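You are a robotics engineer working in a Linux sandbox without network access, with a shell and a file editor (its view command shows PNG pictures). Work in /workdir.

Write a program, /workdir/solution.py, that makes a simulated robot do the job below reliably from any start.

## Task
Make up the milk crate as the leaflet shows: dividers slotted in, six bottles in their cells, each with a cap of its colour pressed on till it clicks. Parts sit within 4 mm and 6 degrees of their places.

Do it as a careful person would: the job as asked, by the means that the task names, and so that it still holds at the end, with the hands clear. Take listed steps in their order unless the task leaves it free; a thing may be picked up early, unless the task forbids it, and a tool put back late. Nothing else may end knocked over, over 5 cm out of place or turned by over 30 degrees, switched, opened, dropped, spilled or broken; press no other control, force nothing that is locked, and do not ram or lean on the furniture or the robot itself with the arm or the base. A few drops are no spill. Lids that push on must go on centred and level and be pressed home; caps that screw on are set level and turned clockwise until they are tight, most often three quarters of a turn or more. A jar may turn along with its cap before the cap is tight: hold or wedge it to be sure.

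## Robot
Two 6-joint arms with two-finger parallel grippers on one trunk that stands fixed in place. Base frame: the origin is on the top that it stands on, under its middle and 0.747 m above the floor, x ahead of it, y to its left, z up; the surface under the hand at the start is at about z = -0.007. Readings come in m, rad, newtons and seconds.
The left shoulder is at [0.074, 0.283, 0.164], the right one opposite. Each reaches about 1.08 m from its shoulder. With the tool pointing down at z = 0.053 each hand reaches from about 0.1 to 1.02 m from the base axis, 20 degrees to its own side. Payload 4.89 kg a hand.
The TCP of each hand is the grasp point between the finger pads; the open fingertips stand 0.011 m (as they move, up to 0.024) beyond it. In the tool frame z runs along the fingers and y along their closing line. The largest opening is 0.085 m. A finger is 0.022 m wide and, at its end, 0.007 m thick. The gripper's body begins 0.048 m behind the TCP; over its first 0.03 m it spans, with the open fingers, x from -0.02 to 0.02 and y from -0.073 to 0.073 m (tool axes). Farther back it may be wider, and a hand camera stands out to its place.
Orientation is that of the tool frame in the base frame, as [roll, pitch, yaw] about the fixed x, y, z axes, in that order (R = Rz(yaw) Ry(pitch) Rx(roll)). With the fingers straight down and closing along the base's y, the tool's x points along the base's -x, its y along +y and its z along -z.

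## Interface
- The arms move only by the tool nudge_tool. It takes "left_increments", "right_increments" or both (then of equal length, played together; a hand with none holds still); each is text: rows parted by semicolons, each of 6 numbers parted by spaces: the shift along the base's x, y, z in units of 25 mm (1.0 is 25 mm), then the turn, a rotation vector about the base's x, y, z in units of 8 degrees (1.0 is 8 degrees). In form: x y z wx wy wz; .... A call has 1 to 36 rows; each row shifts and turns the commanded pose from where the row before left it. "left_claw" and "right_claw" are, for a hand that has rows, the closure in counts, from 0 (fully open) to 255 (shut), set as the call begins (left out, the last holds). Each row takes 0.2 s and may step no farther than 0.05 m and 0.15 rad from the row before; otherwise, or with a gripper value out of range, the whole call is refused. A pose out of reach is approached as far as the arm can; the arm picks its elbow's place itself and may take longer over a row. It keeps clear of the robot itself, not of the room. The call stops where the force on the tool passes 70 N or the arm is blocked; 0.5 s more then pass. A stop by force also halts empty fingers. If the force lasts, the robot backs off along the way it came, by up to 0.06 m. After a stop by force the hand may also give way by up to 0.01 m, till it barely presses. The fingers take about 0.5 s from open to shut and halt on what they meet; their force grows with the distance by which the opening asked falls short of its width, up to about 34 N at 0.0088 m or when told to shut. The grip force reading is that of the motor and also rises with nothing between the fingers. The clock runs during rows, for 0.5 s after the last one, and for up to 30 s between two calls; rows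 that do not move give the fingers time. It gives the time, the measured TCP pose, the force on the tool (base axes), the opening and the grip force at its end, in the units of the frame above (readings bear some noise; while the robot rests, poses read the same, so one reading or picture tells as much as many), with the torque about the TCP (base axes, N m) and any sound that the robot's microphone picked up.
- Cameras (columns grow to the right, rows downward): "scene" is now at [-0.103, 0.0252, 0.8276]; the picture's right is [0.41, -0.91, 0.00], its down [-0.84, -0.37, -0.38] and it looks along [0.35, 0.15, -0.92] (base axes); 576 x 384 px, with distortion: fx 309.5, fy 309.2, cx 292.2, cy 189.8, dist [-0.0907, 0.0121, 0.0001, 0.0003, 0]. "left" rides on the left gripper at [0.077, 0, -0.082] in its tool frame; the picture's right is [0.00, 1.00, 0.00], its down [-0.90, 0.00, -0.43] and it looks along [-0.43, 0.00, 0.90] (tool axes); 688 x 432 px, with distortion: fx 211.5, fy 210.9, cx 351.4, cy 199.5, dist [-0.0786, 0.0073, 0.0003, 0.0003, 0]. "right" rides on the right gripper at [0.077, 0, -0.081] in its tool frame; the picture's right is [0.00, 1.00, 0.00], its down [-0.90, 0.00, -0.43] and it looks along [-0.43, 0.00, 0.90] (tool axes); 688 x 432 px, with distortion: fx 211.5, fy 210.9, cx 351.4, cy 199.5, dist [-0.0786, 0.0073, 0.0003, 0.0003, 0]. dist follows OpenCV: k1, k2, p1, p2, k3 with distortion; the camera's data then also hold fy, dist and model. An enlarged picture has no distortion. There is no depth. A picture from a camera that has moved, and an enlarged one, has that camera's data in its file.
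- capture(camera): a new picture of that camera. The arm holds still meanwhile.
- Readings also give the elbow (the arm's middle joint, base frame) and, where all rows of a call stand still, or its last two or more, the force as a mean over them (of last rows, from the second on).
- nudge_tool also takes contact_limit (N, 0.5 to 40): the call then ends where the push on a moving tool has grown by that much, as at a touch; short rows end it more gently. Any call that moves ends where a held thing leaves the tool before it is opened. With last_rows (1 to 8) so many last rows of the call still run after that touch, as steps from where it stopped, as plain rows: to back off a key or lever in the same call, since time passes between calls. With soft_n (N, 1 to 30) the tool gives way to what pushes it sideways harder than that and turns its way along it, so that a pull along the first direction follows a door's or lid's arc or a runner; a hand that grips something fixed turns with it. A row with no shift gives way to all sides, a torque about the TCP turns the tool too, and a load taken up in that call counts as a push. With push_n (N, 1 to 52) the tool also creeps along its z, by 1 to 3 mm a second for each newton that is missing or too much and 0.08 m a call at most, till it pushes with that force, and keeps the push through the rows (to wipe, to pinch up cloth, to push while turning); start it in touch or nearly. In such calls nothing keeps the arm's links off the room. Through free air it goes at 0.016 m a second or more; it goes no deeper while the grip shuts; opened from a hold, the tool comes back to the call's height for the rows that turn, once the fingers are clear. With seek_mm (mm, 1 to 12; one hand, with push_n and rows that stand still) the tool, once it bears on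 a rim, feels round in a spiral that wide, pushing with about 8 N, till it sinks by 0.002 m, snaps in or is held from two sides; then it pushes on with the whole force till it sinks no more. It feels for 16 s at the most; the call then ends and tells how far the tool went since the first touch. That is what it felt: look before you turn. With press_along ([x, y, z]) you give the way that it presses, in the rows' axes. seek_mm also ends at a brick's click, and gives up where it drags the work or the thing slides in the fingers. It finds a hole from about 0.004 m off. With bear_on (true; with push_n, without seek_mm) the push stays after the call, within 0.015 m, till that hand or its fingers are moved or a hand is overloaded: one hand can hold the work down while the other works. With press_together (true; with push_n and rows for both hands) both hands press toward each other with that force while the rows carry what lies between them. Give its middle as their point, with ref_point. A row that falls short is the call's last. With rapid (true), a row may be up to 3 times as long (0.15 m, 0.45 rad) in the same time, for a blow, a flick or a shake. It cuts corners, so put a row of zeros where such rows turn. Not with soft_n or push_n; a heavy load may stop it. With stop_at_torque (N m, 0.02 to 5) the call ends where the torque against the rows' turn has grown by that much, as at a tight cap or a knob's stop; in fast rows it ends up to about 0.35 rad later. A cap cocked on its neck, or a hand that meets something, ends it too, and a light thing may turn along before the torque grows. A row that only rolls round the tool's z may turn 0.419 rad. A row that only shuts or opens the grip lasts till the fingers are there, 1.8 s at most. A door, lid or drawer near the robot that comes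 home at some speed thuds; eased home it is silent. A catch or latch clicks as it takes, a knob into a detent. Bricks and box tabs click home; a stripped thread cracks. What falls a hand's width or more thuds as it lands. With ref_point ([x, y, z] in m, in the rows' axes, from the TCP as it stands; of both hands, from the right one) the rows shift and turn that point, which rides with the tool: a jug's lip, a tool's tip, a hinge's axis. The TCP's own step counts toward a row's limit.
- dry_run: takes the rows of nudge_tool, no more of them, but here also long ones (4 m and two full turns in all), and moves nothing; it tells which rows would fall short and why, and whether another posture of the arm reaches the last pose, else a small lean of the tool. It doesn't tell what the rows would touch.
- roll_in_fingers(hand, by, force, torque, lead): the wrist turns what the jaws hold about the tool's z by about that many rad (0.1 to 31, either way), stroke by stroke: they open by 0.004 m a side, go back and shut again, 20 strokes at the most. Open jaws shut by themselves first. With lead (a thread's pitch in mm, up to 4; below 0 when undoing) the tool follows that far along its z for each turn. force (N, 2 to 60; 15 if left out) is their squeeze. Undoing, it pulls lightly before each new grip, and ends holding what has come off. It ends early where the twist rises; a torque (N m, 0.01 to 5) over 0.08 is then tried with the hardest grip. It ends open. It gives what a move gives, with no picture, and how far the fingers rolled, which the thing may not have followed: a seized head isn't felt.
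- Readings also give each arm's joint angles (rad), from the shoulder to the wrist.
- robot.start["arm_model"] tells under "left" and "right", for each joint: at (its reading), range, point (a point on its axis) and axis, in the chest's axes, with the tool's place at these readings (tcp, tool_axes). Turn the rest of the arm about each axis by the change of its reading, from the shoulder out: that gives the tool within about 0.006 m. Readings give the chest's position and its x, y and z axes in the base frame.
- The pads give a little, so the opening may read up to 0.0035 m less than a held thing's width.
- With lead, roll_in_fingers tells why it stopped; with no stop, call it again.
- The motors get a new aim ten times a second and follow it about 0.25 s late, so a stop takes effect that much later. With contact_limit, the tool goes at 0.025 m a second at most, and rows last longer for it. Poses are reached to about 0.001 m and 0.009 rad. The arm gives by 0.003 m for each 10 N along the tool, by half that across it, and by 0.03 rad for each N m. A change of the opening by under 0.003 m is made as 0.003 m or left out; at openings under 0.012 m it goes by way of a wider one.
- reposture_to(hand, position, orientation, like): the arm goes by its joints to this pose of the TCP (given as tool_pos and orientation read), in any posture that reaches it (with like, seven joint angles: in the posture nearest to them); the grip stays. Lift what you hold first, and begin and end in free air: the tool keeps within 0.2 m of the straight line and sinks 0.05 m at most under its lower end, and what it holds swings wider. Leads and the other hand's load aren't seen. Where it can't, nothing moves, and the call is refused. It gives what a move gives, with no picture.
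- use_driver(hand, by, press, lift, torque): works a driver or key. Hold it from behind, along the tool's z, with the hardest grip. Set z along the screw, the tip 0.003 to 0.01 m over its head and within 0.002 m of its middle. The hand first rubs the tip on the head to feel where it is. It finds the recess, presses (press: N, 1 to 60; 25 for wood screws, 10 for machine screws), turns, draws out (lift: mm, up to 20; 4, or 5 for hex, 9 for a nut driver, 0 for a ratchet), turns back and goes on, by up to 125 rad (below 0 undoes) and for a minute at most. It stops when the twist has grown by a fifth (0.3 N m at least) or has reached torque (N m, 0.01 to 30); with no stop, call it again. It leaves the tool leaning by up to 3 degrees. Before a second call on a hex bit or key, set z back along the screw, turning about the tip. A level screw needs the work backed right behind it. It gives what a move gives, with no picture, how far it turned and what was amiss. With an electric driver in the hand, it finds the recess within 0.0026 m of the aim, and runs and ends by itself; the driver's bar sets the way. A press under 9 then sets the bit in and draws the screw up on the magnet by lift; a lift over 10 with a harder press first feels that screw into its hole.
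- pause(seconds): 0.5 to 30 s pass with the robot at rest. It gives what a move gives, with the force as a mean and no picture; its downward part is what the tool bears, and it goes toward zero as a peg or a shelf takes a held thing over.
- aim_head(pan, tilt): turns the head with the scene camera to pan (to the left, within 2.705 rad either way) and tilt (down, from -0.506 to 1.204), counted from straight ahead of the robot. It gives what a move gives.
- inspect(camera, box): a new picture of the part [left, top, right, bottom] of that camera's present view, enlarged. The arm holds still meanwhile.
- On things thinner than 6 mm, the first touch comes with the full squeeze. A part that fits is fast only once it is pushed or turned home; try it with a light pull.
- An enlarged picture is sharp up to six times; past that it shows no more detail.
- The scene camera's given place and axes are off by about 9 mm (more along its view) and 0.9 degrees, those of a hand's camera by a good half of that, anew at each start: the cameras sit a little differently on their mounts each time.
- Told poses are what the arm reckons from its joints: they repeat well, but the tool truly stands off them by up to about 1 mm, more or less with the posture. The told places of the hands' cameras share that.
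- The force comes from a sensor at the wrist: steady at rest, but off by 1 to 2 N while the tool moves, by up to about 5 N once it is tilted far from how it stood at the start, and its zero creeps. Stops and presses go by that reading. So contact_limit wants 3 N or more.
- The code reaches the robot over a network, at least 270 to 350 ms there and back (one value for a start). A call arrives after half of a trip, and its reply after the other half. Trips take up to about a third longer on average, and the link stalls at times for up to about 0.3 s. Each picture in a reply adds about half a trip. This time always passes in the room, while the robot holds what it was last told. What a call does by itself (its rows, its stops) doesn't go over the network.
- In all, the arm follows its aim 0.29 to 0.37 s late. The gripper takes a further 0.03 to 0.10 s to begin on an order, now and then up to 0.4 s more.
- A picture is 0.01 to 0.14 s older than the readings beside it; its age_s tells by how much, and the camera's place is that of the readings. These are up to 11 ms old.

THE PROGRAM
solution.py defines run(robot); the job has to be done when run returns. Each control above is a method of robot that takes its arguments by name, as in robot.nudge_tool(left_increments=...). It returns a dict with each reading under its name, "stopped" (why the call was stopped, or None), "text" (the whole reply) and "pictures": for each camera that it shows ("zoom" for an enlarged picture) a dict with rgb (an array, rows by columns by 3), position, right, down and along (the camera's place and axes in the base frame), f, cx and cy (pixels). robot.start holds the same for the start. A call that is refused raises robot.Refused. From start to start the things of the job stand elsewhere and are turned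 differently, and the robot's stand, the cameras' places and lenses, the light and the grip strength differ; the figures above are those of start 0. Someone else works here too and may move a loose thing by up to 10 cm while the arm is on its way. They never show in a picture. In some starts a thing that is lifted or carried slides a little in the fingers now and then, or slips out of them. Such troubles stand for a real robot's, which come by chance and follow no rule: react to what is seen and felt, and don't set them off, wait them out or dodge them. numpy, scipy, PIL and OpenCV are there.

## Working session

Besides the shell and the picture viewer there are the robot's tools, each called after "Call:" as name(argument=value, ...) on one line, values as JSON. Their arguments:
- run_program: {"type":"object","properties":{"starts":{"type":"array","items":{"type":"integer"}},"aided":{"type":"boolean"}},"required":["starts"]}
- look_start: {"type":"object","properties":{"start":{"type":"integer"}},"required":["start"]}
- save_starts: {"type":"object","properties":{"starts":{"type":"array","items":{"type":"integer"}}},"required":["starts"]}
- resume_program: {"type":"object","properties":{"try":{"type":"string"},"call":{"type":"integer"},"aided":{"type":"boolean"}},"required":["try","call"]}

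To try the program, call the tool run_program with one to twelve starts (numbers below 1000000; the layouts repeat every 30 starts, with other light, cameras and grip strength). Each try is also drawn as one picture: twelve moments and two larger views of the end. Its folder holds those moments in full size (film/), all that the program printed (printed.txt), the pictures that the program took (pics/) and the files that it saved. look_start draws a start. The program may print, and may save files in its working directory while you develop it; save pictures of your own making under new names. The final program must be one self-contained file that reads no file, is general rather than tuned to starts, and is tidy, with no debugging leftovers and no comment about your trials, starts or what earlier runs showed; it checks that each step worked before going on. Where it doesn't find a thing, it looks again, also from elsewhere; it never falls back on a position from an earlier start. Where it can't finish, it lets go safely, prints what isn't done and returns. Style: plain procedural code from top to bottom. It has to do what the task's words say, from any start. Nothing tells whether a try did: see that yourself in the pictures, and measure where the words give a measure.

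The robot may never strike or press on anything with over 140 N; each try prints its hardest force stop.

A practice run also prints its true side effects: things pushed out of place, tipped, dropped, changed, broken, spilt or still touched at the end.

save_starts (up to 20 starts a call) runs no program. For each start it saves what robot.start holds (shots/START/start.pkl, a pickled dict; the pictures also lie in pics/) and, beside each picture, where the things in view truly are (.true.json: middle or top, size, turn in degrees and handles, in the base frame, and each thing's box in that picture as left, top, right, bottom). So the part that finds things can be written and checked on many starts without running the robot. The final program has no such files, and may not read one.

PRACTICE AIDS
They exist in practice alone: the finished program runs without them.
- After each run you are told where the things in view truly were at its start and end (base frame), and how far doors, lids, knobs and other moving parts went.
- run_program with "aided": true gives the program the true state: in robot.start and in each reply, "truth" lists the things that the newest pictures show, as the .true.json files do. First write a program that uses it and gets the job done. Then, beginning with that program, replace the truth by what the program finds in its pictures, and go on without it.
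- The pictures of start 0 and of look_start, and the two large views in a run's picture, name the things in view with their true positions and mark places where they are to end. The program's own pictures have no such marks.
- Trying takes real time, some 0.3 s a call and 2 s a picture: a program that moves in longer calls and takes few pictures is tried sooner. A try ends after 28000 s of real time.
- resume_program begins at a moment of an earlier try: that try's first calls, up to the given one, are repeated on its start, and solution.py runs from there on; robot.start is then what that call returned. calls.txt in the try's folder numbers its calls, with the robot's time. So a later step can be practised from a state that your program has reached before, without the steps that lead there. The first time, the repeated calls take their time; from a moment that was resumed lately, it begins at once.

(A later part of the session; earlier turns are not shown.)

```bash
cd /workdir && cat dev/p6_find.py
```

```text
# ---------------------------------------------------------------- finding things

TABLE_MIDDLE, TABLE_REACH = np.array([0.25, 0.0]), np.array([0.5, 0.8])
LABEL = drum(BOTTLE_RADIUS, 0.026, 0.096)
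RACK_SEATS = (("long divider", RACK_PITCH), ("short divider", 0.0), ("short divider", -RACK_PITCH))
MOUTH = edges_of(drum(0.0163, BOTTLE_HEIGHT - 0.0001, BOTTLE_HEIGHT), LINE)
BARE_GLASS = np.r_[edges_of(drum(0.0275, 0.001, 0.1), LINE), edges_of(drum(0.0175, 0.122, 0.145), LINE)]
BARE_GLASS = BARE_GLASS[(BARE_GLASS[:, 2] < 0.026) | (BARE_GLASS[:, 2] > 0.125)]
USUAL_SCORE = {"leaflet": 0.35, "crate": 0.75, "rack": 0.4, "bottle": 0.65, "cap": 0.85}
SLOTS = {"long divider": [(-CELL / 2, 0.0, 0.0555), (CELL / 2, 0.0, 0.0555)], "short divider": [(0.0, 0.0, 0.0185)]}


def rack_outline(seats):
    return np.concatenate([edges_of(block([0.12, 0.12, WALL]))] +
                          [edges_of(block(BOARDS[kind], WALL, seat)) for kind, seat in seats])


def outlines():
    """For each kind, the edges of its coloured part."""
    edges = {kind: edges_of(solids[0]) for kind, solids in SOLIDS.items()}
    edges["rack"] = rack_outline(RACK_SEATS)
    edges["leaflet"] = np.r_[edges["leaflet"], edges_of(sheet(0.39, 0.065, 0.0, 0.06), -STEP),
                             edges_of(sheet(0.39, 0.05, 0.0, 0.19), -STEP)]  # the two rows of drawings
    edges["bottle"] = np.r_[edges_of(LABEL), edges_of(drum(BOTTLE_RADIUS, 0.096, 0.1), -STEP)[1::3]]
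    return edges


def hull_points(job, thing):
    edges = job.outlines[thing.kind]
    return in_base(thing, edges[:, :3] + 0.002 * edges[:, 6:9])


def attitudes(kind):
    """The ways that a thing can rest on the table, as (offset of its frame, axes)."""
    count = {"leaflet": 48, "rack": 24, "crate": 12, "bottle": 1, "cap": 1}[kind]
    ways = [(np.zeros(3), turn(-i * 2 * np.pi / max(count, 24) * UP)) for i in range(count)]
    if kind == "leaflet":
        return [(offset, axes) for offset, axes in ways if axes[0, 1] > 0.45]
    if kind == "bottle":
        ways += [(BOTTLE_RADIUS * UP - axes @ LABEL[1], axes) for axes in HALF_CIRCLE @ ON_ITS_SIDE]
    return ways


def unexplained(job, views, colour, *but):
    """The fields of a colour, without what the robot and the known things cover, but for these and what is in them."""
    images = [field(job, view, colour) + view.hidden for view in views]
    for thing in job.things:
        if not any(other is thing or other is thing.home and colour == "wood" for other in but):
            for view, image in zip(views, images):
                blot_out(image, project(job, view, hull_points(job, thing)))
    return images


def mouths(job, view, places):
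    """How clearly a bottle's mouth, a thin dark ring, shows near each place at a standing bottle's height."""
    step = 0.002
    if "rings" not in view.fields:
        grid = table_grid(job, TABLE_MIDDLE, TABLE_REACH, step)
        light = cv2.GaussianBlur(np.log(view.rgb.mean(2, dtype=np.float32) + 10), (0, 0), 0.6)
        flat = sample(light, project(job, view, grid + BOTTLE_HEIGHT * UP)).reshape(-1, len(np.unique(grid[:, 0])))
        rings = 0
        for angle in np.arange(20) * np.pi / 10:
            inside, on, outside = (np.roll(flat, np.round(radius / step * heading(angle)[:2]).astype(int), (1, 0))
                                   for radius in (0.0115, 0.0163, 0.021))
            rings += np.nan_to_num(np.clip((np.minimum(inside, outside) - on) / 0.12, -0.5, 1)) / 20
        view.fields["rings"] = np.mean([cv2.dilate(rings, np.ones((n, n))) for n in (3, 7, 11, 17)], 0)
    return (sample(view.fields["rings"], (places[:, :2] - TABLE_MIDDLE + TABLE_REACH) / step) +
            sample(view.hidden, project(job, view, places + BOTTLE_HEIGHT * UP)))


def likeness(job, views, images, kind, positions, axes, margin=0.012):
    """How well the views show such a thing at each position: about 1 where it is there."""
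    result = scores(job, views, images, job.outlines[kind], positions, axes, margin) / USUAL_SCORE[kind]
    if kind == "bottle" and axes[2, 2] > 0.9:
        rings = [mouths(job, view, positions) for view in views]
        return 1.2 * result + 0.6 * pooled(np.nansum(rings, 0), np.isfinite(rings).sum(0), len(views))
    return result


def candidates(job, views, images, kind, colour, places):
    """The few poses on the table that best suit a thing of this kind."""
    found, kept = [], []
    middles = places + {"cap": 0.01, "bottle": 0.04, "crate": 0.05, "rack": 0.02}.get(kind, 0) * UP
    hints = [sample(cv2.blur(cv2.dilate(np.nan_to_num(image), np.ones((5, 5))), (9, 9)) + 0 * image,
                    project(job, view, middles)) for view, image in zip(views, images)]
    hints = pooled(np.nansum(hints, 0), np.isfinite(hints).sum(0), len(views))
    places = places[np.argsort(-hints)[:min(800 if colour in ("wood", "paper") else 200, np.sum(hints > 0.05))]]
    for offset, axes in attitudes(kind) if len(places) else ():
        merit = likeness(job, views, images, kind, places + offset, axes, 0.018)
        found += [(merit[i], places[i], offset, axes) for i in np.argsort(-merit)[:100]]
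    for _, place, offset, axes in sorted(found, key=lambda pose: -pose[0]):
        if len(kept) < 8 and all(np.linalg.norm(place - other) > 0.035 for other, _ in kept):
            kept.append((place, new_thing(kind, place + offset, axes, colour)))
    return [thing for _, thing in kept]


def refine(job, cues, start, spread, margins, frame=LEVEL):
    """The score and the pose that best suit the cues (views, fields, edges), within a spread of shifts and turns."""
    position, axes = start
    pivot = axes @ cues[0][2][:, :3].mean(0)

    def poses(offsets):
        turns = turn(offsets[..., 3:] @ frame.T)
        return position + offsets[..., :3] @ frame.T + pivot - turns @ pivot, turns @ axes

    def merit(offsets, margin):
        return sum(scores(job, *cue, *poses(offsets), margin) for cue in cues)

    offset, score = best_fit(merit, spread, margins)
    return score, poses(offset)


def settle(job, views, images, thing):
    """Refines a candidate's pose. A lying bottle's label looks much alike four ways; the bare glass tells which."""
    lying = thing.kind == "bottle" and not is_upright(thing)
    middle, fits = in_base(thing, LABEL[1]), []
    for spin in turn(np.arange(4 if lying else 1)[:, None] * np.pi / 2 * UP):
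        start = middle + spin @ (thing.position - middle), spin @ thing.axes
        score, pose = refine(job, [(views, images, job.outlines[thing.kind])], start,
                             [0.004, 0.004, 0, 0, 0, 0.2 if lying else 0.1], (0.015, 0.003 if lying else 0.008))
        if lying:
            glass = [field(job, view, "glass") + view.hidden for view in views]
            score += scores(job, views, glass, BARE_GLASS, pose[0][None], pose[1], 0.006)[0]
        fits.append((score, pose))
    thing.position, thing.axes = max(fits, key=lambda fit: fit[0])[1]


def find(job, views, colour, kinds, places, least):
    """Adds to the known things those of these kinds that the views show at one of the places, the clearest first."""
    kinds, images = list(kinds), unexplained(job, views, colour)
    places = places[solid_distance(places + 0.03 * UP, solids_of(job.things) + MAST) > 0.01]
    options = [thing for kind in sorted(set(kinds)) for thing in candidates(job, views, images, kind, colour, places)]
    while options:
        merits = [likeness(job, views, images, thing.kind, thing.position[None], thing.axes)[0] for thing in options]
        if max(merits) < least:
            break
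        thing = options[np.argmax(merits)]
        settle(job, views, images, thing)
        job.things.append(thing)
        kinds.remove(thing.kind)
        images = unexplained(job, views, colour)
        options = [other for other in options if other.kind in kinds and
                   solid_distance(middle_of(other), solids_of([thing])) > 0.012]


def find_board(job, views, board, reach):
    """Finds a fallen divider round about its place, however it lies or leans. Tells whether it was found."""
    images = unexplained(job, views, "plywood", board, known(job, "rack"), known(job, "leaflet"))
    cue, middle = (views, images, job.outlines[board.kind]), SOLIDS[board.kind][0][1]
    places, guesses = table_grid(job, middle_of(board)[:2], (reach, reach), 0.015), []
    for spin, lean in itertools.product(HALF_CIRCLE, np.arange(-2, 4) * np.pi / 6):
        axes = spin @ turn([lean, 0.0, 0.0])
        positions = places + (0.016 + 0.028 * np.cos(lean) ** 2) * UP - axes @ middle
        merit = scores(job, *cue, positions, axes, 0.018)
        guesses.append((merit.max(), (positions[np.argmax(merit)], axes)))
    fits = [refine(job, [cue], pose, [0.008] * 3 + [0.15] * 3, (0.015, 0.002))
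            for _, pose in sorted(guesses, key=lambda guess: -guess[0])[:12]]
    score, (position, axes) = max(fits, key=lambda fit: fit[0])
    if score < 0.13:
        return False
    slots = np.concatenate([edges_of((False, np.array(slot), LEVEL, np.array([0.0002, 0.0002, 0.0175])), LINE)
                            for slot in SLOTS[board.kind]])
    board.position, board.axes = min([(position, axes), (position + 2 * axes @ middle, axes @ UPSIDE_DOWN)],
                                     key=lambda pose: scores(job, views, images, slots, pose[0][None], pose[1], 0.008))
    return True


def shift(job, thing, position, axes):
    """Gives the thing a new pose; what stands in it goes along."""
    if thing.kind == "crate" and axes[:, 0] @ thing.axes[:, 0] < 0:
        axes = turn(np.pi * UP) @ axes
    spin = axes @ thing.axes.T
    for other in job.things:
        if other.home is thing:
            other.position, other.axes = position + spin @ (other.position - thing.position), spin @ other.axes
    thing.position, thing.axes = position, axes


def find_again(job, views, thing, least):
    """Looks for a known thing round about its place. Tells whether it was found."""
    things = job.things
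    job.things = [other for other in things if other is not thing and other.home is not thing]
    count = len(job.things)
    find(job, views, thing.colour, [thing.kind], table_grid(job, middle_of(thing)[:2], (0.12, 0.12), 0.01), least)
    found, job.things = job.things[count:], things
    if found:
        shift(job, thing, found[0].position, found[0].axes)
    return bool(found)


def keep_track(job, views):
    """Follows the loose things that no longer show at their places but clearly do nearby."""
    for thing in job.things:
        if thing.home is None and thing.kind not in ("leaflet", *BOARDS):
            images = unexplained(job, views, thing.colour, thing)
            here = likeness(job, views, images, thing.kind, thing.position[None], thing.axes)[0]
            if here < 0.35:
                find_again(job, views, thing, 0.55 + max(here, 0))


def landmark(job, thing):
    """The field and the edges that best tell a thing's pose from near by."""
    if thing.kind == "bottle" and is_upright(thing):
        return "dark line", MOUTH
    if thing.kind in BOARDS and thing.home:
        length, thickness, height = BOARDS[thing.kind]
        return "light wood", edges_of(block([length, thickness, 0.0001], height))
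    return thing.colour, job.outlines[thing.kind]


def measure(job, views, thing):
    """Fits the pose of a thing that is seen from near by. Tells whether it is where it was taken to be."""
    name, edges = landmark(job, thing)
    images = unexplained(job, views, name, thing) if name == "wood" else [field(job, view, name) for view in views]
    if thing.kind in BOARDS:
        freedom = [0, 0.004, 0, 0, 0, 0.1], (0.006, 0.002), thing.axes
    else:
        is_round = thing.colour != "wood" and abs(thing.axes[2, 2]) > 0.9
        freedom = [0.004, 0.004, 0, 0, 0, 0 if is_round else 0.04], (0.012, 0.002)
    score, pose = refine(job, [(views, images, edges)], (thing.position, thing.axes), *freedom)
    found = score > {"rack": 0.12, "crate": 0.15, "cap": 0.3}.get(thing.kind, 0.22)
    if found:
        shift(job, thing, *pose)
    return found


def calibrate(job, views, crate, height_doubt):
    """Fits how a camera sits on its mount, and the crate's pose with it, to that camera's close-ups of the crate."""
    corners, seen = CRATE * [(x, y, 1) for x in (-0.5, 0.5) for y in (-0.5, 0.5)], []
    for view in views:
        cues = [([view], [field(job, view, "wood") + view.hidden], job.outlines["crate"])]
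        _, pose = refine(job, cues, (crate.position, crate.axes), [0.008] * 3 + [0, 0, 0.04], (0.025, 0.003))
        score, pose = refine(job, cues, pose, [0.001] * 3 + [0.01] * 3, (0.003, 0.001))
        if score > 0.2:
            seen.append((view, project(job, view, pose[0] + corners @ pose[1].T)))

    def misses(x):
        points = crate.position + x[6:9] + corners @ (turn(x[9] * UP) @ crate.axes).T
        result = [x[:3] / 0.01, x[3:6] / 0.015, [x[8] / height_doubt]]
        for view, places in seen:
            ahead = ((points - view.position) @ view.axes - x[:3]) @ turn(x[3:6])
            result.append(((pixels(view, ahead) - places) / view.focal * ahead[:, 2:] / 0.0005).ravel())
        return np.concatenate(result)

    fit = least_squares(misses, np.zeros(10), loss="soft_l1", x_scale=0.001)
    if len(seen) < 4 or np.abs(fit.fun).mean() > 2:
        return False
    job.mounts[views[0].camera] = fit.x[:6]
    shift(job, crate, crate.position + fit.x[6:9], turn(fit.x[9] * UP) @ crate.axes)
    return True
```

```bash
cd /workdir && cat dev/p7_grip.py dev/p8_survey.py
```

```text
# ---------------------------------------------------------------- choosing grips
# A hold is the pose of a thing in the tool frame. A grip is a hand, a hold, and the tool poses that lead to it.

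WIDTH = {"long divider": 0.004, "short divider": 0.004, "bottle": 2 * NECK_RADIUS, "cap": 2 * CAP_RADIUS}
CRUISE = 0.18  # over the table: higher than all that stands on it
HOVER, STAND_OFF = 0.06, 0.13  # back along the fingers: from a thing at rest, and from one in the other hand


def new_hold(pinch, width, depth, tilt=0.0, cost=0.0, attitude=None):
    """The pads pinch this point of the thing, `depth` behind their tips. With an attitude it is only a makeshift."""
    axes = tool_axes(0.0, tilt).T @ (LEVEL if attitude is None else attitude)
    return SimpleNamespace(position=(tip_length(width) - depth) * UP - axes @ pinch, axes=axes, width=width, cost=cost,
                           makeshift=attitude is not None)


def usual_hold(kind, tilt=0.0):
    if kind in BOARDS:
        # A short divider is held off its middle, where it crosses the long one.
        return new_hold([0.0 if kind == "long divider" else -0.022, 0.0, 0.056], WIDTH[kind], 0.02)
    if kind == "bottle":
        return new_hold(0.135 * UP, WIDTH[kind], 0.012, tilt, 4 * abs(tilt))
    pinch = 0.0075 * UP + 0.006 * np.sign(tilt) * tool_axes(0.0, tilt)[:, 0]
    return new_hold(pinch, WIDTH[kind], 0.005 - 0.004 * abs(tilt), tilt, 4 * abs(tilt))


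def holds_for(thing):
    if is_fallen_board(thing):
        length, thickness, height = BOARDS[thing.kind]
        end = length / 2 - 0.013
        by_edges = [new_hold([x, 0.0, height / 2], height, depth, 0.0, 3 - 200 * depth + 10 * abs(x), ON_ITS_SIDE)
                    for x in np.linspace(-end, end, 8) for depth in (0.008, 0.002)]
        by_end = [new_hold([-end, 0.0, height / 2 + 0.025 * np.cos(swing)], thickness, 0.01, 0.0, 2, turn([0, swing, 0]))
                  for swing in (0.6, 1.0, np.pi / 2, np.pi - 1.0, np.pi - 0.6, np.pi)]
        return [usual_hold(thing.kind)] + by_edges + by_end
    if thing.kind in BOARDS:
        return [usual_hold(thing.kind)]
    if thing.kind == "cap" and not is_upright(thing):
        return [new_hold(0.0065 * UP, WIDTH["cap"], 0.005 - 0.012 * abs(tilt), tilt, 4 * abs(tilt), UPSIDE_DOWN)
                for tilt in (0, 0.25, -0.25, 0.5, -0.5)]
    if thing.kind == "cap":
        return [usual_hold("cap", tilt) for tilt in (0, 0.25, -0.25, 0.5, -0.5, 0.75, -0.75)]
    if is_upright(thing):
        return [usual_hold("bottle", tilt) for tilt in (0, 0.3, -0.3, 0.6, -0.6, 0.9, -0.9, 1.2)]
    return [new_hold(0.08 * UP, 2 * BOTTLE_RADIUS, 0.014, tilt, 4 * abs(tilt + 1)) for tilt in (-1, -0.8, -1.25, -1.5)]


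def tool_poses(kind, position, axes, hold):
    """The tool poses at which the held thing has this pose, or one that is alike."""
    spins = np.arange(0, 2 * np.pi - 0.01, np.pi if kind in BOARDS else np.pi / 12)
    tool = axes @ turn(spins[:, None] * UP) @ hold.axes.T
    return position - tool @ hold.position, tool


def clearance(job, hand, positions, axes, balls, solids):
    """For each tool pose the least room to the things about; -1 where the arm can't take that pose."""
    joints = inverse(hand, positions, axes)
    result = np.full(len(joints), -1.0)
    able = within_limits(joints)
    if able.any():
        room, spare = room_left(hand, joints[able], balls, solids, job.table - 0.02)
        room[:, :len(LINK_OF_BALL)] -= 0.008
        result[able] = np.where(spare.min(1) > 0, room.min(1), -1.0)
    return result


def obstacles(job, thing, home):
    """The solids that the hand has to keep off while it takes this thing out of a home, or sets it in."""
    others = [other for other in job.things if other is not thing]
    if thing.kind not in BOARDS:
        return solids_of(others)
    if home:
        return solids_of([other for other in others if other is not home and other.home is not home])
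    # The fingertips have to come down to what a fallen divider lies on.
    beds = [block([3.0, 3.0, 0.1], job.table - 0.1), *solids_of([other for other in others if other.kind == "rack"])]
    return (solids_of([other for other in others if other.kind != "rack"]) +
            [(is_round, middle - 0.005 * UP, axes, half) for is_round, middle, axes, half in beds])


def highest(job, hand, position, axes, balls, solids, most):
    """The highest place, up to `most` above this one, that the tool can go straight up to."""
    line = position + np.linspace(0, max(most, 0), 12)[:, None] * UP
    room = clearance(job, hand, line, axes, balls, solids)
    return line[max(np.sum(np.cumprod(room > min(room[0] - 0.002, 0.004))) - 1, 0)]


def rise(job, hand, height):
    """Goes straight up to this height, or as near to it as the arm can."""
    position, axes = job.aim[hand]
    top = highest(job, hand, position, axes, riding_balls(job, hand), [], height - position[2])
    if top[2] > position[2] + 0.002:
        glide(job, hand, top)


def grips_on(job, thing):
    """The grips that have room at the thing, the best first."""
    grips, solids = [], obstacles(job, thing, thing.home)
    for hand, hold in itertools.product(job.calibrated, holds_for(thing)):
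        opening = min(hold.width + 0.022, FULL_GAP)
        positions, axes = tool_poses(thing.kind, thing.position, thing.axes, hold)
        offsets = [0, -0.5 * HOVER * axes[..., 2], -HOVER * axes[..., 2], 0.03 * UP]
        room = np.min([clearance(job, hand, positions + offset, axes, hand_balls(opening), solids)
                       for offset in offsets], 0)
        joints = inverse(hand, positions, axes)
        least, most = swing_range(hand, joints_of(job, hand)[0], solids_of(job.things))
        level = (np.abs(axes[:, 2, 1]) < 0.15) | (thing.kind in BOARDS)
        able = (room > 0.003) & level & (joints[:, 0] > least) & (joints[:, 0] < most)
        costs = (hold.cost + 100 * np.maximum(0.018 - room, 0)
                 + 0.3 * effort(joints_of(job, hand), joints) + np.maximum(1.2 - joints[:, 2], 0))
        grips += [SimpleNamespace(thing=thing, hand=hand, hold=hold, opening=opening, position=positions[i],
                                  axes=axes[i], cost=costs[i]) for i in np.flatnonzero(able)]
    return sorted(grips, key=lambda grip: grip.cost)


def settings(job, grip, goal, start):
    """The tool poses that set the held thing at the goal, the best first, each with the place to come down from."""
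    thing, hand, hold = grip.thing, grip.hand, grip.hold
    positions, axes = tool_poses(thing.kind, goal.position, goal.axes, hold)
    over = positions + (CRUISE - WALL if goal.home else 0.1) * UP
    if goal.home and thing.kind == "cap":
        over = positions - 0.09 * axes[..., 2]  # back along the fingers it leaves the camera a view of the mouth
    balls, solids = hand_balls(hold.width + 0.011), obstacles(job, thing, goal.home)
    room = np.min([clearance(job, hand, at, axes, balls, solids)
                   for at in (positions + 0.03 * UP, *np.linspace(positions, over, 4))], 0)
    joints = inverse(hand, positions, axes)
    least, most = swing_range(hand, start[0], solids)
    costs = 100 * np.maximum(0.015 - room, 0) + 0.5 * effort(start, joints)
    if thing.kind == "bottle":
        # The fingers open across the crate, where the walls stand firm; the short dividers would swing aside.
        costs += 8 * np.abs(axes[:, :, 1] @ goal.axes[:, 0])
    return [(positions[i], axes[i], over[i]) for i in np.argsort(costs) if room[i] > 0.002 and least < joints[i, 0] < most]


def meetings(job, grip, start):
    """Ways to pass the held thing to the other hand in the air: the giver's tool pose and the taker's grip."""
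    thing, hands, holds = grip.thing, (grip.hand, OTHER[grip.hand]), (grip.hold, usual_hold(grip.thing.kind))
    gaps, solids = (grip.opening, holds[1].width + 0.022), obstacles(job, thing, None)
    chance, count = np.random.default_rng(0), 3000
    places = chance.normal([0.28, 0.0, 0.38], [0.07, 0.12, 0.05], (count, 3))
    attitude = Rotation.from_quat(chance.normal(size=(count, 4))).as_matrix()
    spins = np.pi * chance.integers(2, size=count) + (0 if thing.kind in BOARDS else np.pi / 2)
    axes = [attitude @ holds[0].axes.T, attitude @ turn(spins[:, None] * UP) @ holds[1].axes.T]
    positions = [places - a @ hold.position for a, hold in zip(axes, holds)]
    room = np.min([clearance(job, hand, p - back * a[..., 2], a, hand_balls(gap), solids)
                   for hand, p, a, gap in zip(hands, positions, axes, gaps) for back in (0, STAND_OFF)], 0)
    joints, ways = [inverse(*pose) for pose in zip(hands, positions, axes)], []
    for i in np.flatnonzero(room > 0.04):
        (first, first_radii, _), (second, second_radii, _) = (
            arm_balls(hand, q[i], hand_balls(gap)) for hand, q, gap in zip(hands, joints, gaps))
        apart = np.min(np.linalg.norm(first[0][:, None] - second[0], axis=2) - first_radii[:, None] - second_radii)
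        if apart > 0.008:
            cost = effort(start, joints[0][i]) + effort(joints_of(job, hands[1]), joints[1][i]) - 50 * min(apart, 0.03)
            ways.append((positions[0][i], axes[0][i], SimpleNamespace(
                thing=thing, hand=hands[1], hold=holds[1], opening=gaps[1], position=positions[1][i], axes=axes[1][i],
                cost=cost + abs(joints[0][i, 4] - np.pi / 2) + abs(joints[1][i, 4] - np.pi / 2))))
    return sorted(ways, key=lambda way: way[2].cost)


def can_carry(job, grip, goal):
    """Whether the hand has a free way to the grip and on to the goal. Notes where it comes from and lifts to."""
    hand, thing = grip.hand, grip.thing
    balls, near = hand_balls(grip.opening), obstacles(job, thing, thing.home)
    loaded = np.r_[hand_balls(grip.hold.width), load_balls(thing.kind, grip.hold)]
    hover = grip.position - HOVER * grip.axes[:, 2]
    grip.lookout = highest(job, hand, hover, grip.axes, balls, near, job.table + CRUISE + 0.025 - hover[2])
    grip.lifted = highest(job, hand, grip.position, grip.axes, loaded, near,
                          max(job.table + CRUISE - thing.position[2], 0.03))
    poses = inverse(hand, np.array([grip.lookout, grip.position, grip.lifted]), grip.axes)
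    ends = meetings(job, grip, poses[2]) if grip.hold.makeshift else settings(job, grip, goal, poses[2])
    if (not ends or grip.lifted[2] < grip.position[2] + 0.015 or
            plan_way(job, hand, joints_of(job, hand), poses, balls, solids_of(job.things)) is None):
        return False
    if grip.hold.makeshift:
        return OTHER[hand] in job.calibrated
    position, axes, over = ends[0]
    others = solids_of([other for other in job.things if other is not thing])
    return plan_way(job, hand, poses[2], inverse(hand, np.array([over, position]), axes), loaded, others) is not None


def choose_grip(job, errands):
    """The best grip that serves one of the errands (thing, place), with its place; None where there is none."""
    options = [(grip, place) for thing, place in errands for grip in grips_on(job, thing)]
    options.sort(key=lambda option: option[0].cost - urgency(option[0].thing))
    return next(((grip, place) for grip, place in options if can_carry(job, grip, goal_of(job, place))), None)


def urgency(thing):
    """A bottle that stands within the sweep of a shoulder hinders that arm, so it goes first."""
    distance = min(np.linalg.norm((thing.position - SHOULDER * MIRROR[hand])[:2]) for hand in HANDS)
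    return 100 * max(0.25 - distance, 0) if thing.kind == "bottle" and is_upright(thing) else 0.0


# ---------------------------------------------------------------- looking round

COLUMNS = {"blue": -CELL, "green": 0.0, "red": CELL}  # along the crate, as the leaflet has them
STOCK = [("paper", ["leaflet"]), ("wood", ["crate"]), ("wood", ["rack"]),
         *((colour, ["bottle", "cap"] * 2) for colour in COLUMNS)]
LOOKING_HEIGHT = 0.38
VANTAGES = (((0.46, -0.12), np.pi, 0.4), ((0.14, -0.1), -np.pi / 2, 0.3), ((0.25, -0.66), np.pi / 2, 0.45))
# Close-ups of the crate, as the tool's turn, its tilt and its distance.
CLOSE_UPS = ((-1.6, -0.5, 0.22), (-1.6, 0, 0.3), (-1.6, 0, 0.09), (1.6, 0, 0.09), (1.6, 0, 0.3), (1.6, -0.5, 0.22))


def look(job, camera):
    return new_view(job, camera, job.robot.capture(camera=camera)["pictures"][camera])


def look_closely(job, view, things):
    """An enlarged view of the part where these things show."""
    places = project(job, view, np.concatenate([in_base(thing, landmark(job, thing)[1][:, :3]) for thing in things]))
    places = np.clip(places, 14, np.subtract(view.rgb.shape[1::-1], 14))
    box = np.r_[places.min(0) - 14, places.max(0) + 14]
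    reply = job.robot.inspect(camera=view.camera, box=[int(side) for side in box])
    return new_view(job, view.camera, reply["pictures"]["zoom"])


def known(job, kind):
    return next((thing for thing in job.things if thing.kind == kind), None)


def forget(job, thing):
    job.things = [other for other in job.things if other is not thing]


def missing(job, colour, kinds):
    things = job.things + [grip.thing for grip in job.held.values() if grip]
    return list((Counter(kinds) - Counter(thing.kind for thing in things if thing.colour == colour)).elements())


def take_stock(job, views, least):
    """Finds in the views what is not known yet. Tells whether all is known then."""
    for colour, kinds in STOCK:
        wanted = missing(job, colour, kinds)
        if not wanted:
            continue
        if colour == "paper":
            places = table_grid(job, (0.45, 0.0), (0.25, 0.4), 0.015)
        elif colour == "wood":
            places = table_grid(job, (0.35, 0.0), (0.3, 0.55), 0.015)
        else:
            places = table_grid(job, TABLE_MIDDLE, TABLE_REACH - 0.03, 0.01)
        find(job, views, colour, wanted, places, least)
        rack = known(job, "rack")
        if rack and wanted == ["rack"]:
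            job.things += [new_thing(kind, in_base(rack, [0.0, seat, WALL]), rack.axes, home=rack)
                           for kind, seat in RACK_SEATS]
    return not any(missing(job, *entry) for entry in STOCK)


def overview(job):
    """Views of the whole table. The shoulders don't turn for them, since a bottle may stand unseen in their sweep."""
    free = [hand for hand in HANDS if not job.held[hand]]
    for hand in free:
        rise(job, hand, LOOKING_HEIGHT)
        travel(job, hand, *forward(hand, [joints_of(job, hand)[0], -0.2, 1.63, 1.18, np.pi / 2, 0.0])[:2], FULL_GAP)
    views = [look(job, camera) for camera in job.mounts]
    for hand, target in itertools.product(free, ((0.0, -0.5, 0.0), (0.1, 0.2, 0.0))):
        knuckle = job.aim[hand][0] - HAND * job.aim[hand][1][:, 2]
        way = target * MIRROR[hand] - knuckle
        axes = tool_axes(np.arctan2(way[1], way[0]), 0.75)
        if travel(job, hand, knuckle + HAND * axes[:, 2], axes):
            views.append(look(job, hand))
    return views


def search(job, least=0.4):
    """Looks from more and more places till all things are known. Returns the views."""
    views = overview(job)
    keep_track(job, views)
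    complete = take_stock(job, views, least)
    for (place, yaw, tilt), hand in itertools.product(VANTAGES, HANDS):
        pose = [*place, LOOKING_HEIGHT] * MIRROR[hand], tool_axes(yaw * MIRROR[hand][1], tilt)
        if not complete and not job.held[hand] and travel(job, hand, *pose):
            views += [look(job, hand), look(job, "scene")]
            complete = take_stock(job, views, least) or take_stock(job, views[-2:], 0.55)
    return views


def trace_board(job, board):
    """Looks at a fallen divider from several sides to learn how it lies. Tells whether it was found."""
    spot, views = np.r_[middle_of(board)[:2], job.table + 0.03], []
    hands = sorted(job.calibrated, key=lambda hand: np.linalg.norm(spot - SHOULDER * MIRROR[hand]))
    for yaw, tilt in ((1.6, 0.0), (2.3, -0.3), (np.pi, 0.4), (4.0, -0.3), (4.7, 0.0), (0.0, -0.2)):
        axes = tool_axes(yaw, tilt)
        hand = next((hand for hand in hands if travel(job, hand, spot - axes @ [-0.045, 0, 0.17], axes, FULL_GAP)), None)
        if hand:
            views.append(look(job, hand))
    return bool(views) and any(find_board(job, views, board, reach) for reach in (0.15, 0.3))


def calibrate_hand(job, hand):
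    """Takes the close-ups of the crate that tell how this hand's camera sits. Returns the wide views from there."""
    crate, views, close_ups = known(job, "crate"), [], []
    top = in_base(crate, CRATE[2] * UP)
    swing = inverse(hand, top, tool_axes(np.pi))[0]
    for spin, tilt, distance in CLOSE_UPS:
        axes = tool_axes(np.pi + MIRROR[hand][1] * (swing + spin), tilt)
        if any(travel(job, hand, top - (distance + more) * axes[:, 2], axes, FULL_GAP) for more in (0, 0.04, 0.08)):
            views.append(look(job, hand))
            close_ups.append(look_closely(job, views[-1], [crate]))
    if close_ups and calibrate(job, close_ups, crate, 0.0005 if job.calibrated else 0.01):
        job.calibrated.append(hand)
        for thing in job.things:
            if crate is not thing and crate is not thing.home:
                thing.position = thing.position + (crate.position[2] - job.table) * UP
        job.table = crate.position[2]
    return views


def survey(job):
    """Finds all things roughly, calibrates the hands' cameras, and then finds them anew in all that was seen."""
    job.reading = job.robot.aim_head(pan=0.0, tilt=1.2)
    views = search(job, 0.25)
    if known(job, "crate") and known(job, "rack"):
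        for hand in HANDS:
            views += calibrate_hand(job, hand)
        measure(job, views, known(job, "rack"))
        job.things = [thing for thing in job.things if thing.colour not in COLUMNS]
        if not take_stock(job, views, 0.35):
            search(job)
```

```bash
cd /workdir && cat dev/p9_handle.py dev/pa_main.py
```

```text
# ---------------------------------------------------------------- taking and setting
# A place is a pose in the frame of its home, the crate or the rack; without a home it is a pose on the table.

CAP_SEAT = 0.136  # the foot of a cap that is home, over the foot of its bottle
PRESS_GAP = 0.016
# Heights over its seat at which a thing meets the first and the last edge, and under which it counts as in.
ENTRY = {"cap": (0.01, 0.01, 0.0055), "bottle": (0.074, 0.058, 0.015), **dict.fromkeys(BOARDS, (0.058, 0.058, 0.005))}


def occupant(job, kind, position):
    """The thing of this kind that has been set in the crate there."""
    return next((thing for thing in job.things if thing.kind == kind and thing.done and
                 np.linalg.norm((thing.position - position)[:2]) < 0.025), None)


def goal_of(job, place):
    """The place in the base frame. A cap's place follows its bottle."""
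    if place.home is None:
        return place
    home = place.home
    goal = new_thing(place.kind, in_base(home, place.position), home.axes @ place.axes, place.colour, home)
    bottle = occupant(job, "bottle", goal.position)
    if place.kind == "cap" and bottle:
        goal.position = bottle.position + CAP_SEAT * UP
    return goal


def place_of(thing):
    frame = thing.home or new_thing("table", np.zeros(3))
    return new_thing(thing.kind, (thing.position - frame.position) @ frame.axes, frame.axes.T @ thing.axes,
                     thing.colour, thing.home)


def nearest_pose(job, hand, goal, hold):
    """The tool pose, nearest to the present one, at which a thing that is held so has the goal's pose."""
    spin = yaw_of(goal.axes.T @ job.aim[hand][1] @ hold.axes)
    axes = goal.axes @ turn((np.pi * round(spin / np.pi) if goal.kind in BOARDS else spin) * UP) @ hold.axes.T
    return goal.position - axes @ hold.position, axes


def is_holding(job, hand):
    width = job.held[hand].hold.width
    return abs(finger_gap(job, hand) - width) < min(0.005, 0.6 * width)


def feel(job, hand, position, step, force=4):
    """Goes to the position or till something is touched. Tells how far short of it the tool stays."""
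    arrived = glide(job, hand, position, step=step, contact_limit=force)
    return 0.0 if arrived else np.linalg.norm(job.aim[hand][0] - position)


def note_rack(job):
    rack = known(job, "rack")
    job.outlines["rack"] = rack_outline([(thing.kind, place_of(thing).position[1])
                                         for thing in job.things if thing.home is rack])


def lose(job, thing):
    """Gives up what was known of a thing's pose, and looks round."""
    forget(job, thing)
    if thing.kind in BOARDS:
        job.things.append(new_thing(thing.kind, np.r_[middle_of(thing)[:2], job.table], ON_ITS_SIDE))
        note_rack(job)
    search(job)


def close_in(job, grip):
    """Brings the open hand over the thing, looking till it is sure of it. Returns the position to grip at, or None."""
    hand, thing = grip.hand, grip.thing
    if is_fallen_board(thing):
        return grip.position if glide(job, hand, grip.position - HOVER * grip.axes[:, 2], grip.axes) else None
    planned = middle_of(thing)
    for looks in range(5):
        before, views = middle_of(thing), [look(job, hand)]
        keep_track(job, views)
        if not measure(job, views, thing.home if thing.kind in BOARDS else thing):
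            lose(job, thing)
            return None
        position, axes = nearest_pose(job, hand, thing, grip.hold)
        room = clearance(job, hand, position[None], axes, hand_balls(grip.opening), obstacles(job, thing, thing.home))
        if (room[0] < 0.001 or np.linalg.norm(middle_of(thing) - planned) > 0.015 or
                not glide(job, hand, position - HOVER * axes[:, 2], axes)):
            break
        if looks and np.linalg.norm(middle_of(thing) - before) < 0.003:
            return position
    rise(job, hand, grip.lookout[2])
    return None


def pinch(job, grip, position):
    """Goes on to the position and shuts the fingers. If they don't close on the thing, they open and come back."""
    hand, start = grip.hand, job.aim[grip.hand][0]
    job.held[hand] = grip
    if feel(job, hand, position, 0.005) < 0.004:
        set_fingers(job, hand, 0.0, 3)
    if not is_holding(job, hand):
        job.held[hand] = None
        set_fingers(job, hand, grip.opening)
        glide(job, hand, start)
    return job.held[hand] is not None


def take(job, grip):
    """Grips the thing and lifts it. Tells whether the fingers closed on it."""
    hand = grip.hand
    if not travel(job, hand, grip.lookout, grip.axes, grip.opening, [grip.position, grip.lifted]):
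        return False
    position = close_in(job, grip)
    if position is None:
        return False
    if not pinch(job, grip, position):
        rise(job, hand, grip.lookout[2])
        lose(job, grip.thing)
        return False
    forget(job, grip.thing)
    note_rack(job)
    if glide(job, hand, position + 0.025 * UP, step=0.01):
        rise(job, hand, grip.lifted[2])
    return True


def hand_over(job, grip):
    """Passes a thing from a makeshift hold to the other hand, which takes it rightly. Tells whether that worked."""
    giver, taker = grip.hand, OTHER[grip.hand]
    for position, axes, second in meetings(job, grip, joints_of(job, giver))[:6]:
        if not is_holding(job, giver) or not travel(job, giver, position, axes):
            continue
        ready = inverse(taker, second.position - STAND_OFF * second.axes[:, 2], second.axes)
        route = find_route(job, taker, joints_of(job, taker), ready, riding_balls(job, taker, second.opening),
                           solids_of(job.things + [held_thing(job, giver)]), joints_of(job, giver))
        if route is not None and follow(job, taker, route, second.opening) and pinch(job, second, second.position):
            job.held[giver] = None
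            set_fingers(job, giver, grip.opening)
            glide(job, giver, position - STAND_OFF * axes[:, 2], step=0.02)
            return True
    return False


def measure_hold(job, view, grip):
    """Fits where a cap or a bottle's neck lies between the fingers: it may have slid there."""
    thing, (position, axes) = held_thing(job, grip.hand), tool_pose(job, grip.hand)
    marks = dict([landmark(job, thing), (thing.colour, job.outlines[thing.kind])])
    score, pose = refine(job, [([view], [field(job, view, name)], edges) for name, edges in marks.items()],
                         (thing.position, thing.axes), [0.003, 0.0007, 0.003, 0, 0.025, 0], (0.008, 0.0015), axes)
    if score > 0.3:
        grip.hold.position, grip.hold.axes = (pose[0] - position) @ axes * [1, 0, 1], axes.T @ pose[1]


def square_up(job, hand, seat):
    """Pushes a held divider's foot on a wall of the crate. That levels it in the fingers and tells how low it hangs."""
    crate, axes = known(job, "crate"), job.aim[hand][1]
    across = axes[:, 1]
    middle = seat + across * (across @ (crate.position - seat)) + (CRATE[2] - WALL) * UP
    walls = middle + np.outer([-1, 1], across * (np.abs(across @ crate.axes).round() @ (CRATE - 0.007) / 2))
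    room = clearance(job, hand, walls, axes, hand_balls(0.004), obstacles(job, job.held[hand].thing, crate))
    wall = walls[np.argmax(np.minimum(room, 0.02) - 0.01 * np.linalg.norm(walls - seat, axis=1))]
    if room.max() > 0.003 and travel(job, hand, wall + 0.05 * UP, axes, then=[wall]):
        feel(job, hand, wall + 0.004 * UP, 0.005)
        feel(job, hand, job.aim[hand][0] - 0.016 * UP, 0.0015, 19)
        sag = (tool_pose(job, hand)[0][2] - wall[2]) * UP
        glide(job, hand, wall + sag + 0.032 * UP)
        return seat + sag
    return seat


def lower(job, hand, seat):
    """Feels the held thing down into its seat, and steps aside where it lands on an edge. Tells whether it is in."""
    grip, axes, position = job.held[hand], job.aim[hand][1], seat
    edge, last_edge, slack = ENTRY[grip.thing.kind]
    if not glide(job, hand, seat + (0.025 if grip.thing.kind == "cap" else 0.095) * UP, step=0.02):
        return False
    for attempt in range(8):
        past = min(edge, last_edge) - 0.004
        for height, step in ((edge + 0.004, 0.004), (past, (edge + 0.004 - past) / 14), (-0.005, last_edge / 16)):
            if job.aim[hand][0][2] > seat[2] + height and feel(job, hand, position + height * UP, step):
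                break
        touching, before = job.aim[hand][0], job.reading
        edge = touching[2] - seat[2]
        if edge < slack or not is_holding(job, hand):
            return is_holding(job, hand)
        if edge < last_edge - 0.018:
            break
        if grip.thing.kind in BOARDS:
            # Under a light push, the torque about its middle tells which end bears on the rim.
            glide(job, hand, touching - 0.0012 * UP)
            force, torque = (np.subtract(job.reading[hand + key], before[hand + key]) for key in ("_force", "_torque"))
            end = np.sign(np.cross(UP, torque) @ axes[:, 0] - force[2] * grip.hold.position[0])
            position = position - 0.0016 * end * axes[:, 0]
            grip.hold.position = grip.hold.position + [0.0016 * end, 0.0, 0.0]
        else:
            position = seat + (0.002 + 0.0003 * attempt) * heading(yaw_of(axes) + attempt * 0.8 * np.pi)
        above = touching + 0.003 * UP
        play(job, hand, [above, above, np.r_[position[:2], above[2]]], [axes] * 3)
    return False


def release(job, hand, goal):
    grip, job.held[hand] = job.held[hand], None
    set_fingers(job, hand, grip.hold.width + 0.011)
    if goal.kind == "short divider" and goal.home is known(job, "crate"):
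        # It swings freely about the long one, so the fingers come near again to comb it straight.
        set_fingers(job, hand, grip.hold.width + 0.0025)
    grip.thing.position, grip.thing.axes, grip.thing.home = goal.position, goal.axes, goal.home
    job.things.append(grip.thing)
    note_rack(job)
    glide(job, hand, job.aim[hand][0] + 0.04 * UP, step=0.012)
    rise(job, hand, max(job.aim[hand][0][2] + 0.03, job.table + CRUISE))


def sight(job, hand, goal):
    """Looks at the held thing and at what it goes into or onto. Tells whether that was found."""
    grip, view = job.held[hand], look(job, hand)
    keep_track(job, [view])
    support = goal.kind == "cap" and occupant(job, "bottle", goal.position) or goal.home
    view = look_closely(job, view, [grip.thing, support or goal])
    if grip.hold.width in (WIDTH["bottle"], WIDTH["cap"]):
        measure_hold(job, view, grip)
    return not support or measure(job, [view], support)


def put(job, hand, place):
    """Carries the held thing to the place, sets it there and lets go. Tells whether that worked."""
    grip = job.held[hand]
    for _ in range(3):
        goal = goal_of(job, place)
        if not any(is_holding(job, hand) and travel(job, hand, over, axes, then=[position])
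                   for position, axes, over in settings(job, grip, goal, joints_of(job, hand))[:8]):
            return False
        if not sight(job, hand, goal):
            search(job)
        elif np.linalg.norm(goal_of(job, place).position - goal.position) < 0.015:
            goal, height = goal_of(job, place), job.aim[hand][0][2]
            position, axes = nearest_pose(job, hand, goal, grip.hold)
            if not glide(job, hand, np.r_[position[:2], height], axes):
                return False
            if place.kind in BOARDS and place.home is known(job, "crate"):
                position = square_up(job, hand, position)
            if lower(job, hand, position) or place.home and place.kind not in BOARDS and not is_holding(job, hand):
                release(job, hand, goal)
                return True
            rise(job, hand, height)
    return False


def let_go(job, hand):
    """Empties the hand: if it still holds its thing, that is set down on whatever is below. Returns the thing."""
    if is_holding(job, hand):
        feel(job, hand, np.r_[job.aim[hand][0][:2], job.table + 0.02], 0.005)
    set_fingers(job, hand, job.held[hand].opening)
    thing, job.held[hand] = held_thing(job, hand), None
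    rise(job, hand, job.table + 0.3)
    return thing


def press_home(job, hand, cap):
    """Presses on the middle of a cap with the fingertips till it clicks. Tells whether it is home."""
    finger = SimpleNamespace(thing=cap, hand=hand, hold=new_hold(CAP_HEIGHT * UP, PRESS_GAP, 0.0))
    if not any(travel(job, hand, position + 0.05 * UP, axes, then=[position])
               for position, axes, _ in settings(job, finger, cap, joints_of(job, hand))):
        return False
    seat = cap.position
    if not measure(job, [look(job, hand)], cap) or np.linalg.norm(cap.position - seat) > 0.008:
        return False
    position, axes = nearest_pose(job, hand, cap, finger.hold)
    glide(job, hand, position + 0.014 * UP, axes, step=0.012, gap=PRESS_GAP)
    job.heard = ""
    proud = feel(job, hand, position - 0.004 * UP, 0.002) - 0.004
    for force in (35, 52):
        if "snap" not in job.heard and proud < 0.007:
            play(job, hand, [job.aim[hand][0]] * 6, [axes] * 6, push_n=force)
    glide(job, hand, job.aim[hand][0] + 0.04 * UP, step=0.015)
    job.aim[hand] = np.r_[job.aim[hand][0][:2], tool_pose(job, hand)[0][2]], axes
    rise(job, hand, position[2] + 0.05)
    return "snap" in job.heard


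def sits_well(job, hand, thing, place):
    """Looks whether a divider or a bottle that was let go in the crate has stayed at its place."""
    views = [look_closely(job, look(job, hand), [thing, place.home])]
    measure(job, views, place.home)
    found, now = measure(job, views, thing), place_of(thing)
    return (found and np.linalg.norm(now.position - place.position) < 0.0045 and
            abs(yaw_of(place.axes.T @ now.axes)) < 0.07)


def transfer(job, grip, place):
    hand, thing, origin = grip.hand, grip.thing, place_of(grip.thing)
    if not take(job, grip):
        return
    if grip.hold.makeshift and hand_over(job, grip):
        hand = OTHER[hand]
    if not job.held[hand].hold.makeshift and put(job, hand, place):
        if place.home:
            thing.done = press_home(job, hand, thing) if thing.kind == "cap" else sits_well(job, hand, thing, place)
    elif not any(put(job, hand, spot) for spot in free_spots(job, thing)[:2 * is_upright(origin)] + [origin]):
        lose(job, let_go(job, hand))


# ---------------------------------------------------------------- the job


def steps_left(job):
    """The empty places of the crate, step by step as the leaflet has them."""
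    crate, rows = known(job, "crate"), (CELL / 2, -CELL / 2)
    steps = [[new_thing("long divider", WALL * UP, home=crate)],
             [new_thing("short divider", [x, 0.0, WALL], turn(np.pi / 2 * UP), home=crate) for x in rows],
             *([new_thing("bottle", [x, y, WALL], LEVEL, colour, crate) for colour, x in COLUMNS.items()] for y in rows),
             [new_thing("cap", [x, y, WALL + CAP_SEAT], LEVEL, colour, crate) for colour, x in COLUMNS.items() for y in rows]]
    steps = [[place for place in step if not occupant(job, place.kind, goal_of(job, place).position)] for step in steps]
    return [step for step in steps if step]


def free_spots(job, thing):
    """A few places on the open table, well apart, that both hands are likely to reach."""
    spots = table_grid(job, (0.32, 0.0), (0.18, 0.36), 0.02)
    room = solid_distance(spots + 0.03 * UP, solids_of([other for other in job.things if other is not thing]) + MAST)
    bases = np.min([np.linalg.norm((spots - SHOULDER * MIRROR[hand])[:, :2], axis=1) for hand in HANDS], 0)
    chosen = []
    for i in np.argsort(0.1 * np.abs(spots[:, 1]) - np.minimum(room, 0.11)):
        if room[i] > 0.06 and bases[i] > 0.28 and all(np.linalg.norm(spots[i] - spot) > 0.08 for spot in chosen):
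            chosen.append(spots[i])
    return [new_thing(thing.kind, spot, LEVEL, thing.colour) for spot in chosen[:5] if thing.kind not in BOARDS]


def advance(job, places):
    """Fills one of the places. Else it stands up or brings nearer a thing for it, or moves a bottle that hinders an arm."""
    loose = [thing for thing in job.things if not thing.done and (not is_fallen_board(thing) or trace_board(job, thing))]
    wanted = [(thing, place) for thing in loose for place in places
              if (thing.kind, thing.colour) == (place.kind, place.colour)]
    for errands in ([(thing, place) for thing, place in wanted if is_upright(thing)],
                    [(thing, spot) for thing in loose if any(thing is other for other, _ in wanted)
                     for spot in free_spots(job, thing)],
                    [(thing, spot) for thing in loose if urgency(thing) for spot in free_spots(job, thing)]):
        choice = choose_grip(job, errands)
        if choice:
            transfer(job, *choice)
            return True
    return False


def make_up(job):
    survey(job)
    patience = 12
    while known(job, "crate") and steps_left(job) and patience > 0:
        steps = steps_left(job)
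        for hand in HANDS:
            if hand not in job.calibrated:
                calibrate_hand(job, hand)
        if not advance(job, steps[0]):
            patience -= 2
            search(job)
        if sum(map(len, steps_left(job))) >= sum(map(len, steps)):
            patience -= 1


def run(robot):
    job = SimpleNamespace(robot=robot, reading=robot.start, heard="", table=-0.005, things=[], outlines=outlines(),
                          held=dict.fromkeys(HANDS), gains={}, calibrated=[],
                          mounts={camera: np.zeros(6) for camera in ("scene", *HANDS)})
    job.aim = {hand: tool_pose(job, hand) for hand in HANDS}
    try:
        make_up(job)
    except robot.Refused as refusal:
        print("The robot refused a move:", refusal)
    for hand in HANDS:
        if job.held[hand]:
            let_go(job, hand)
        rise(job, hand, job.table + 0.3)
    if not known(job, "crate"):
        print("Not done: the crate was not found.")
    elif steps_left(job):
        print("Not done:", ", ".join(f"{place.colour} {place.kind}" for step in steps_left(job) for place in step))
    else:
        print("The crate is made up.")
```

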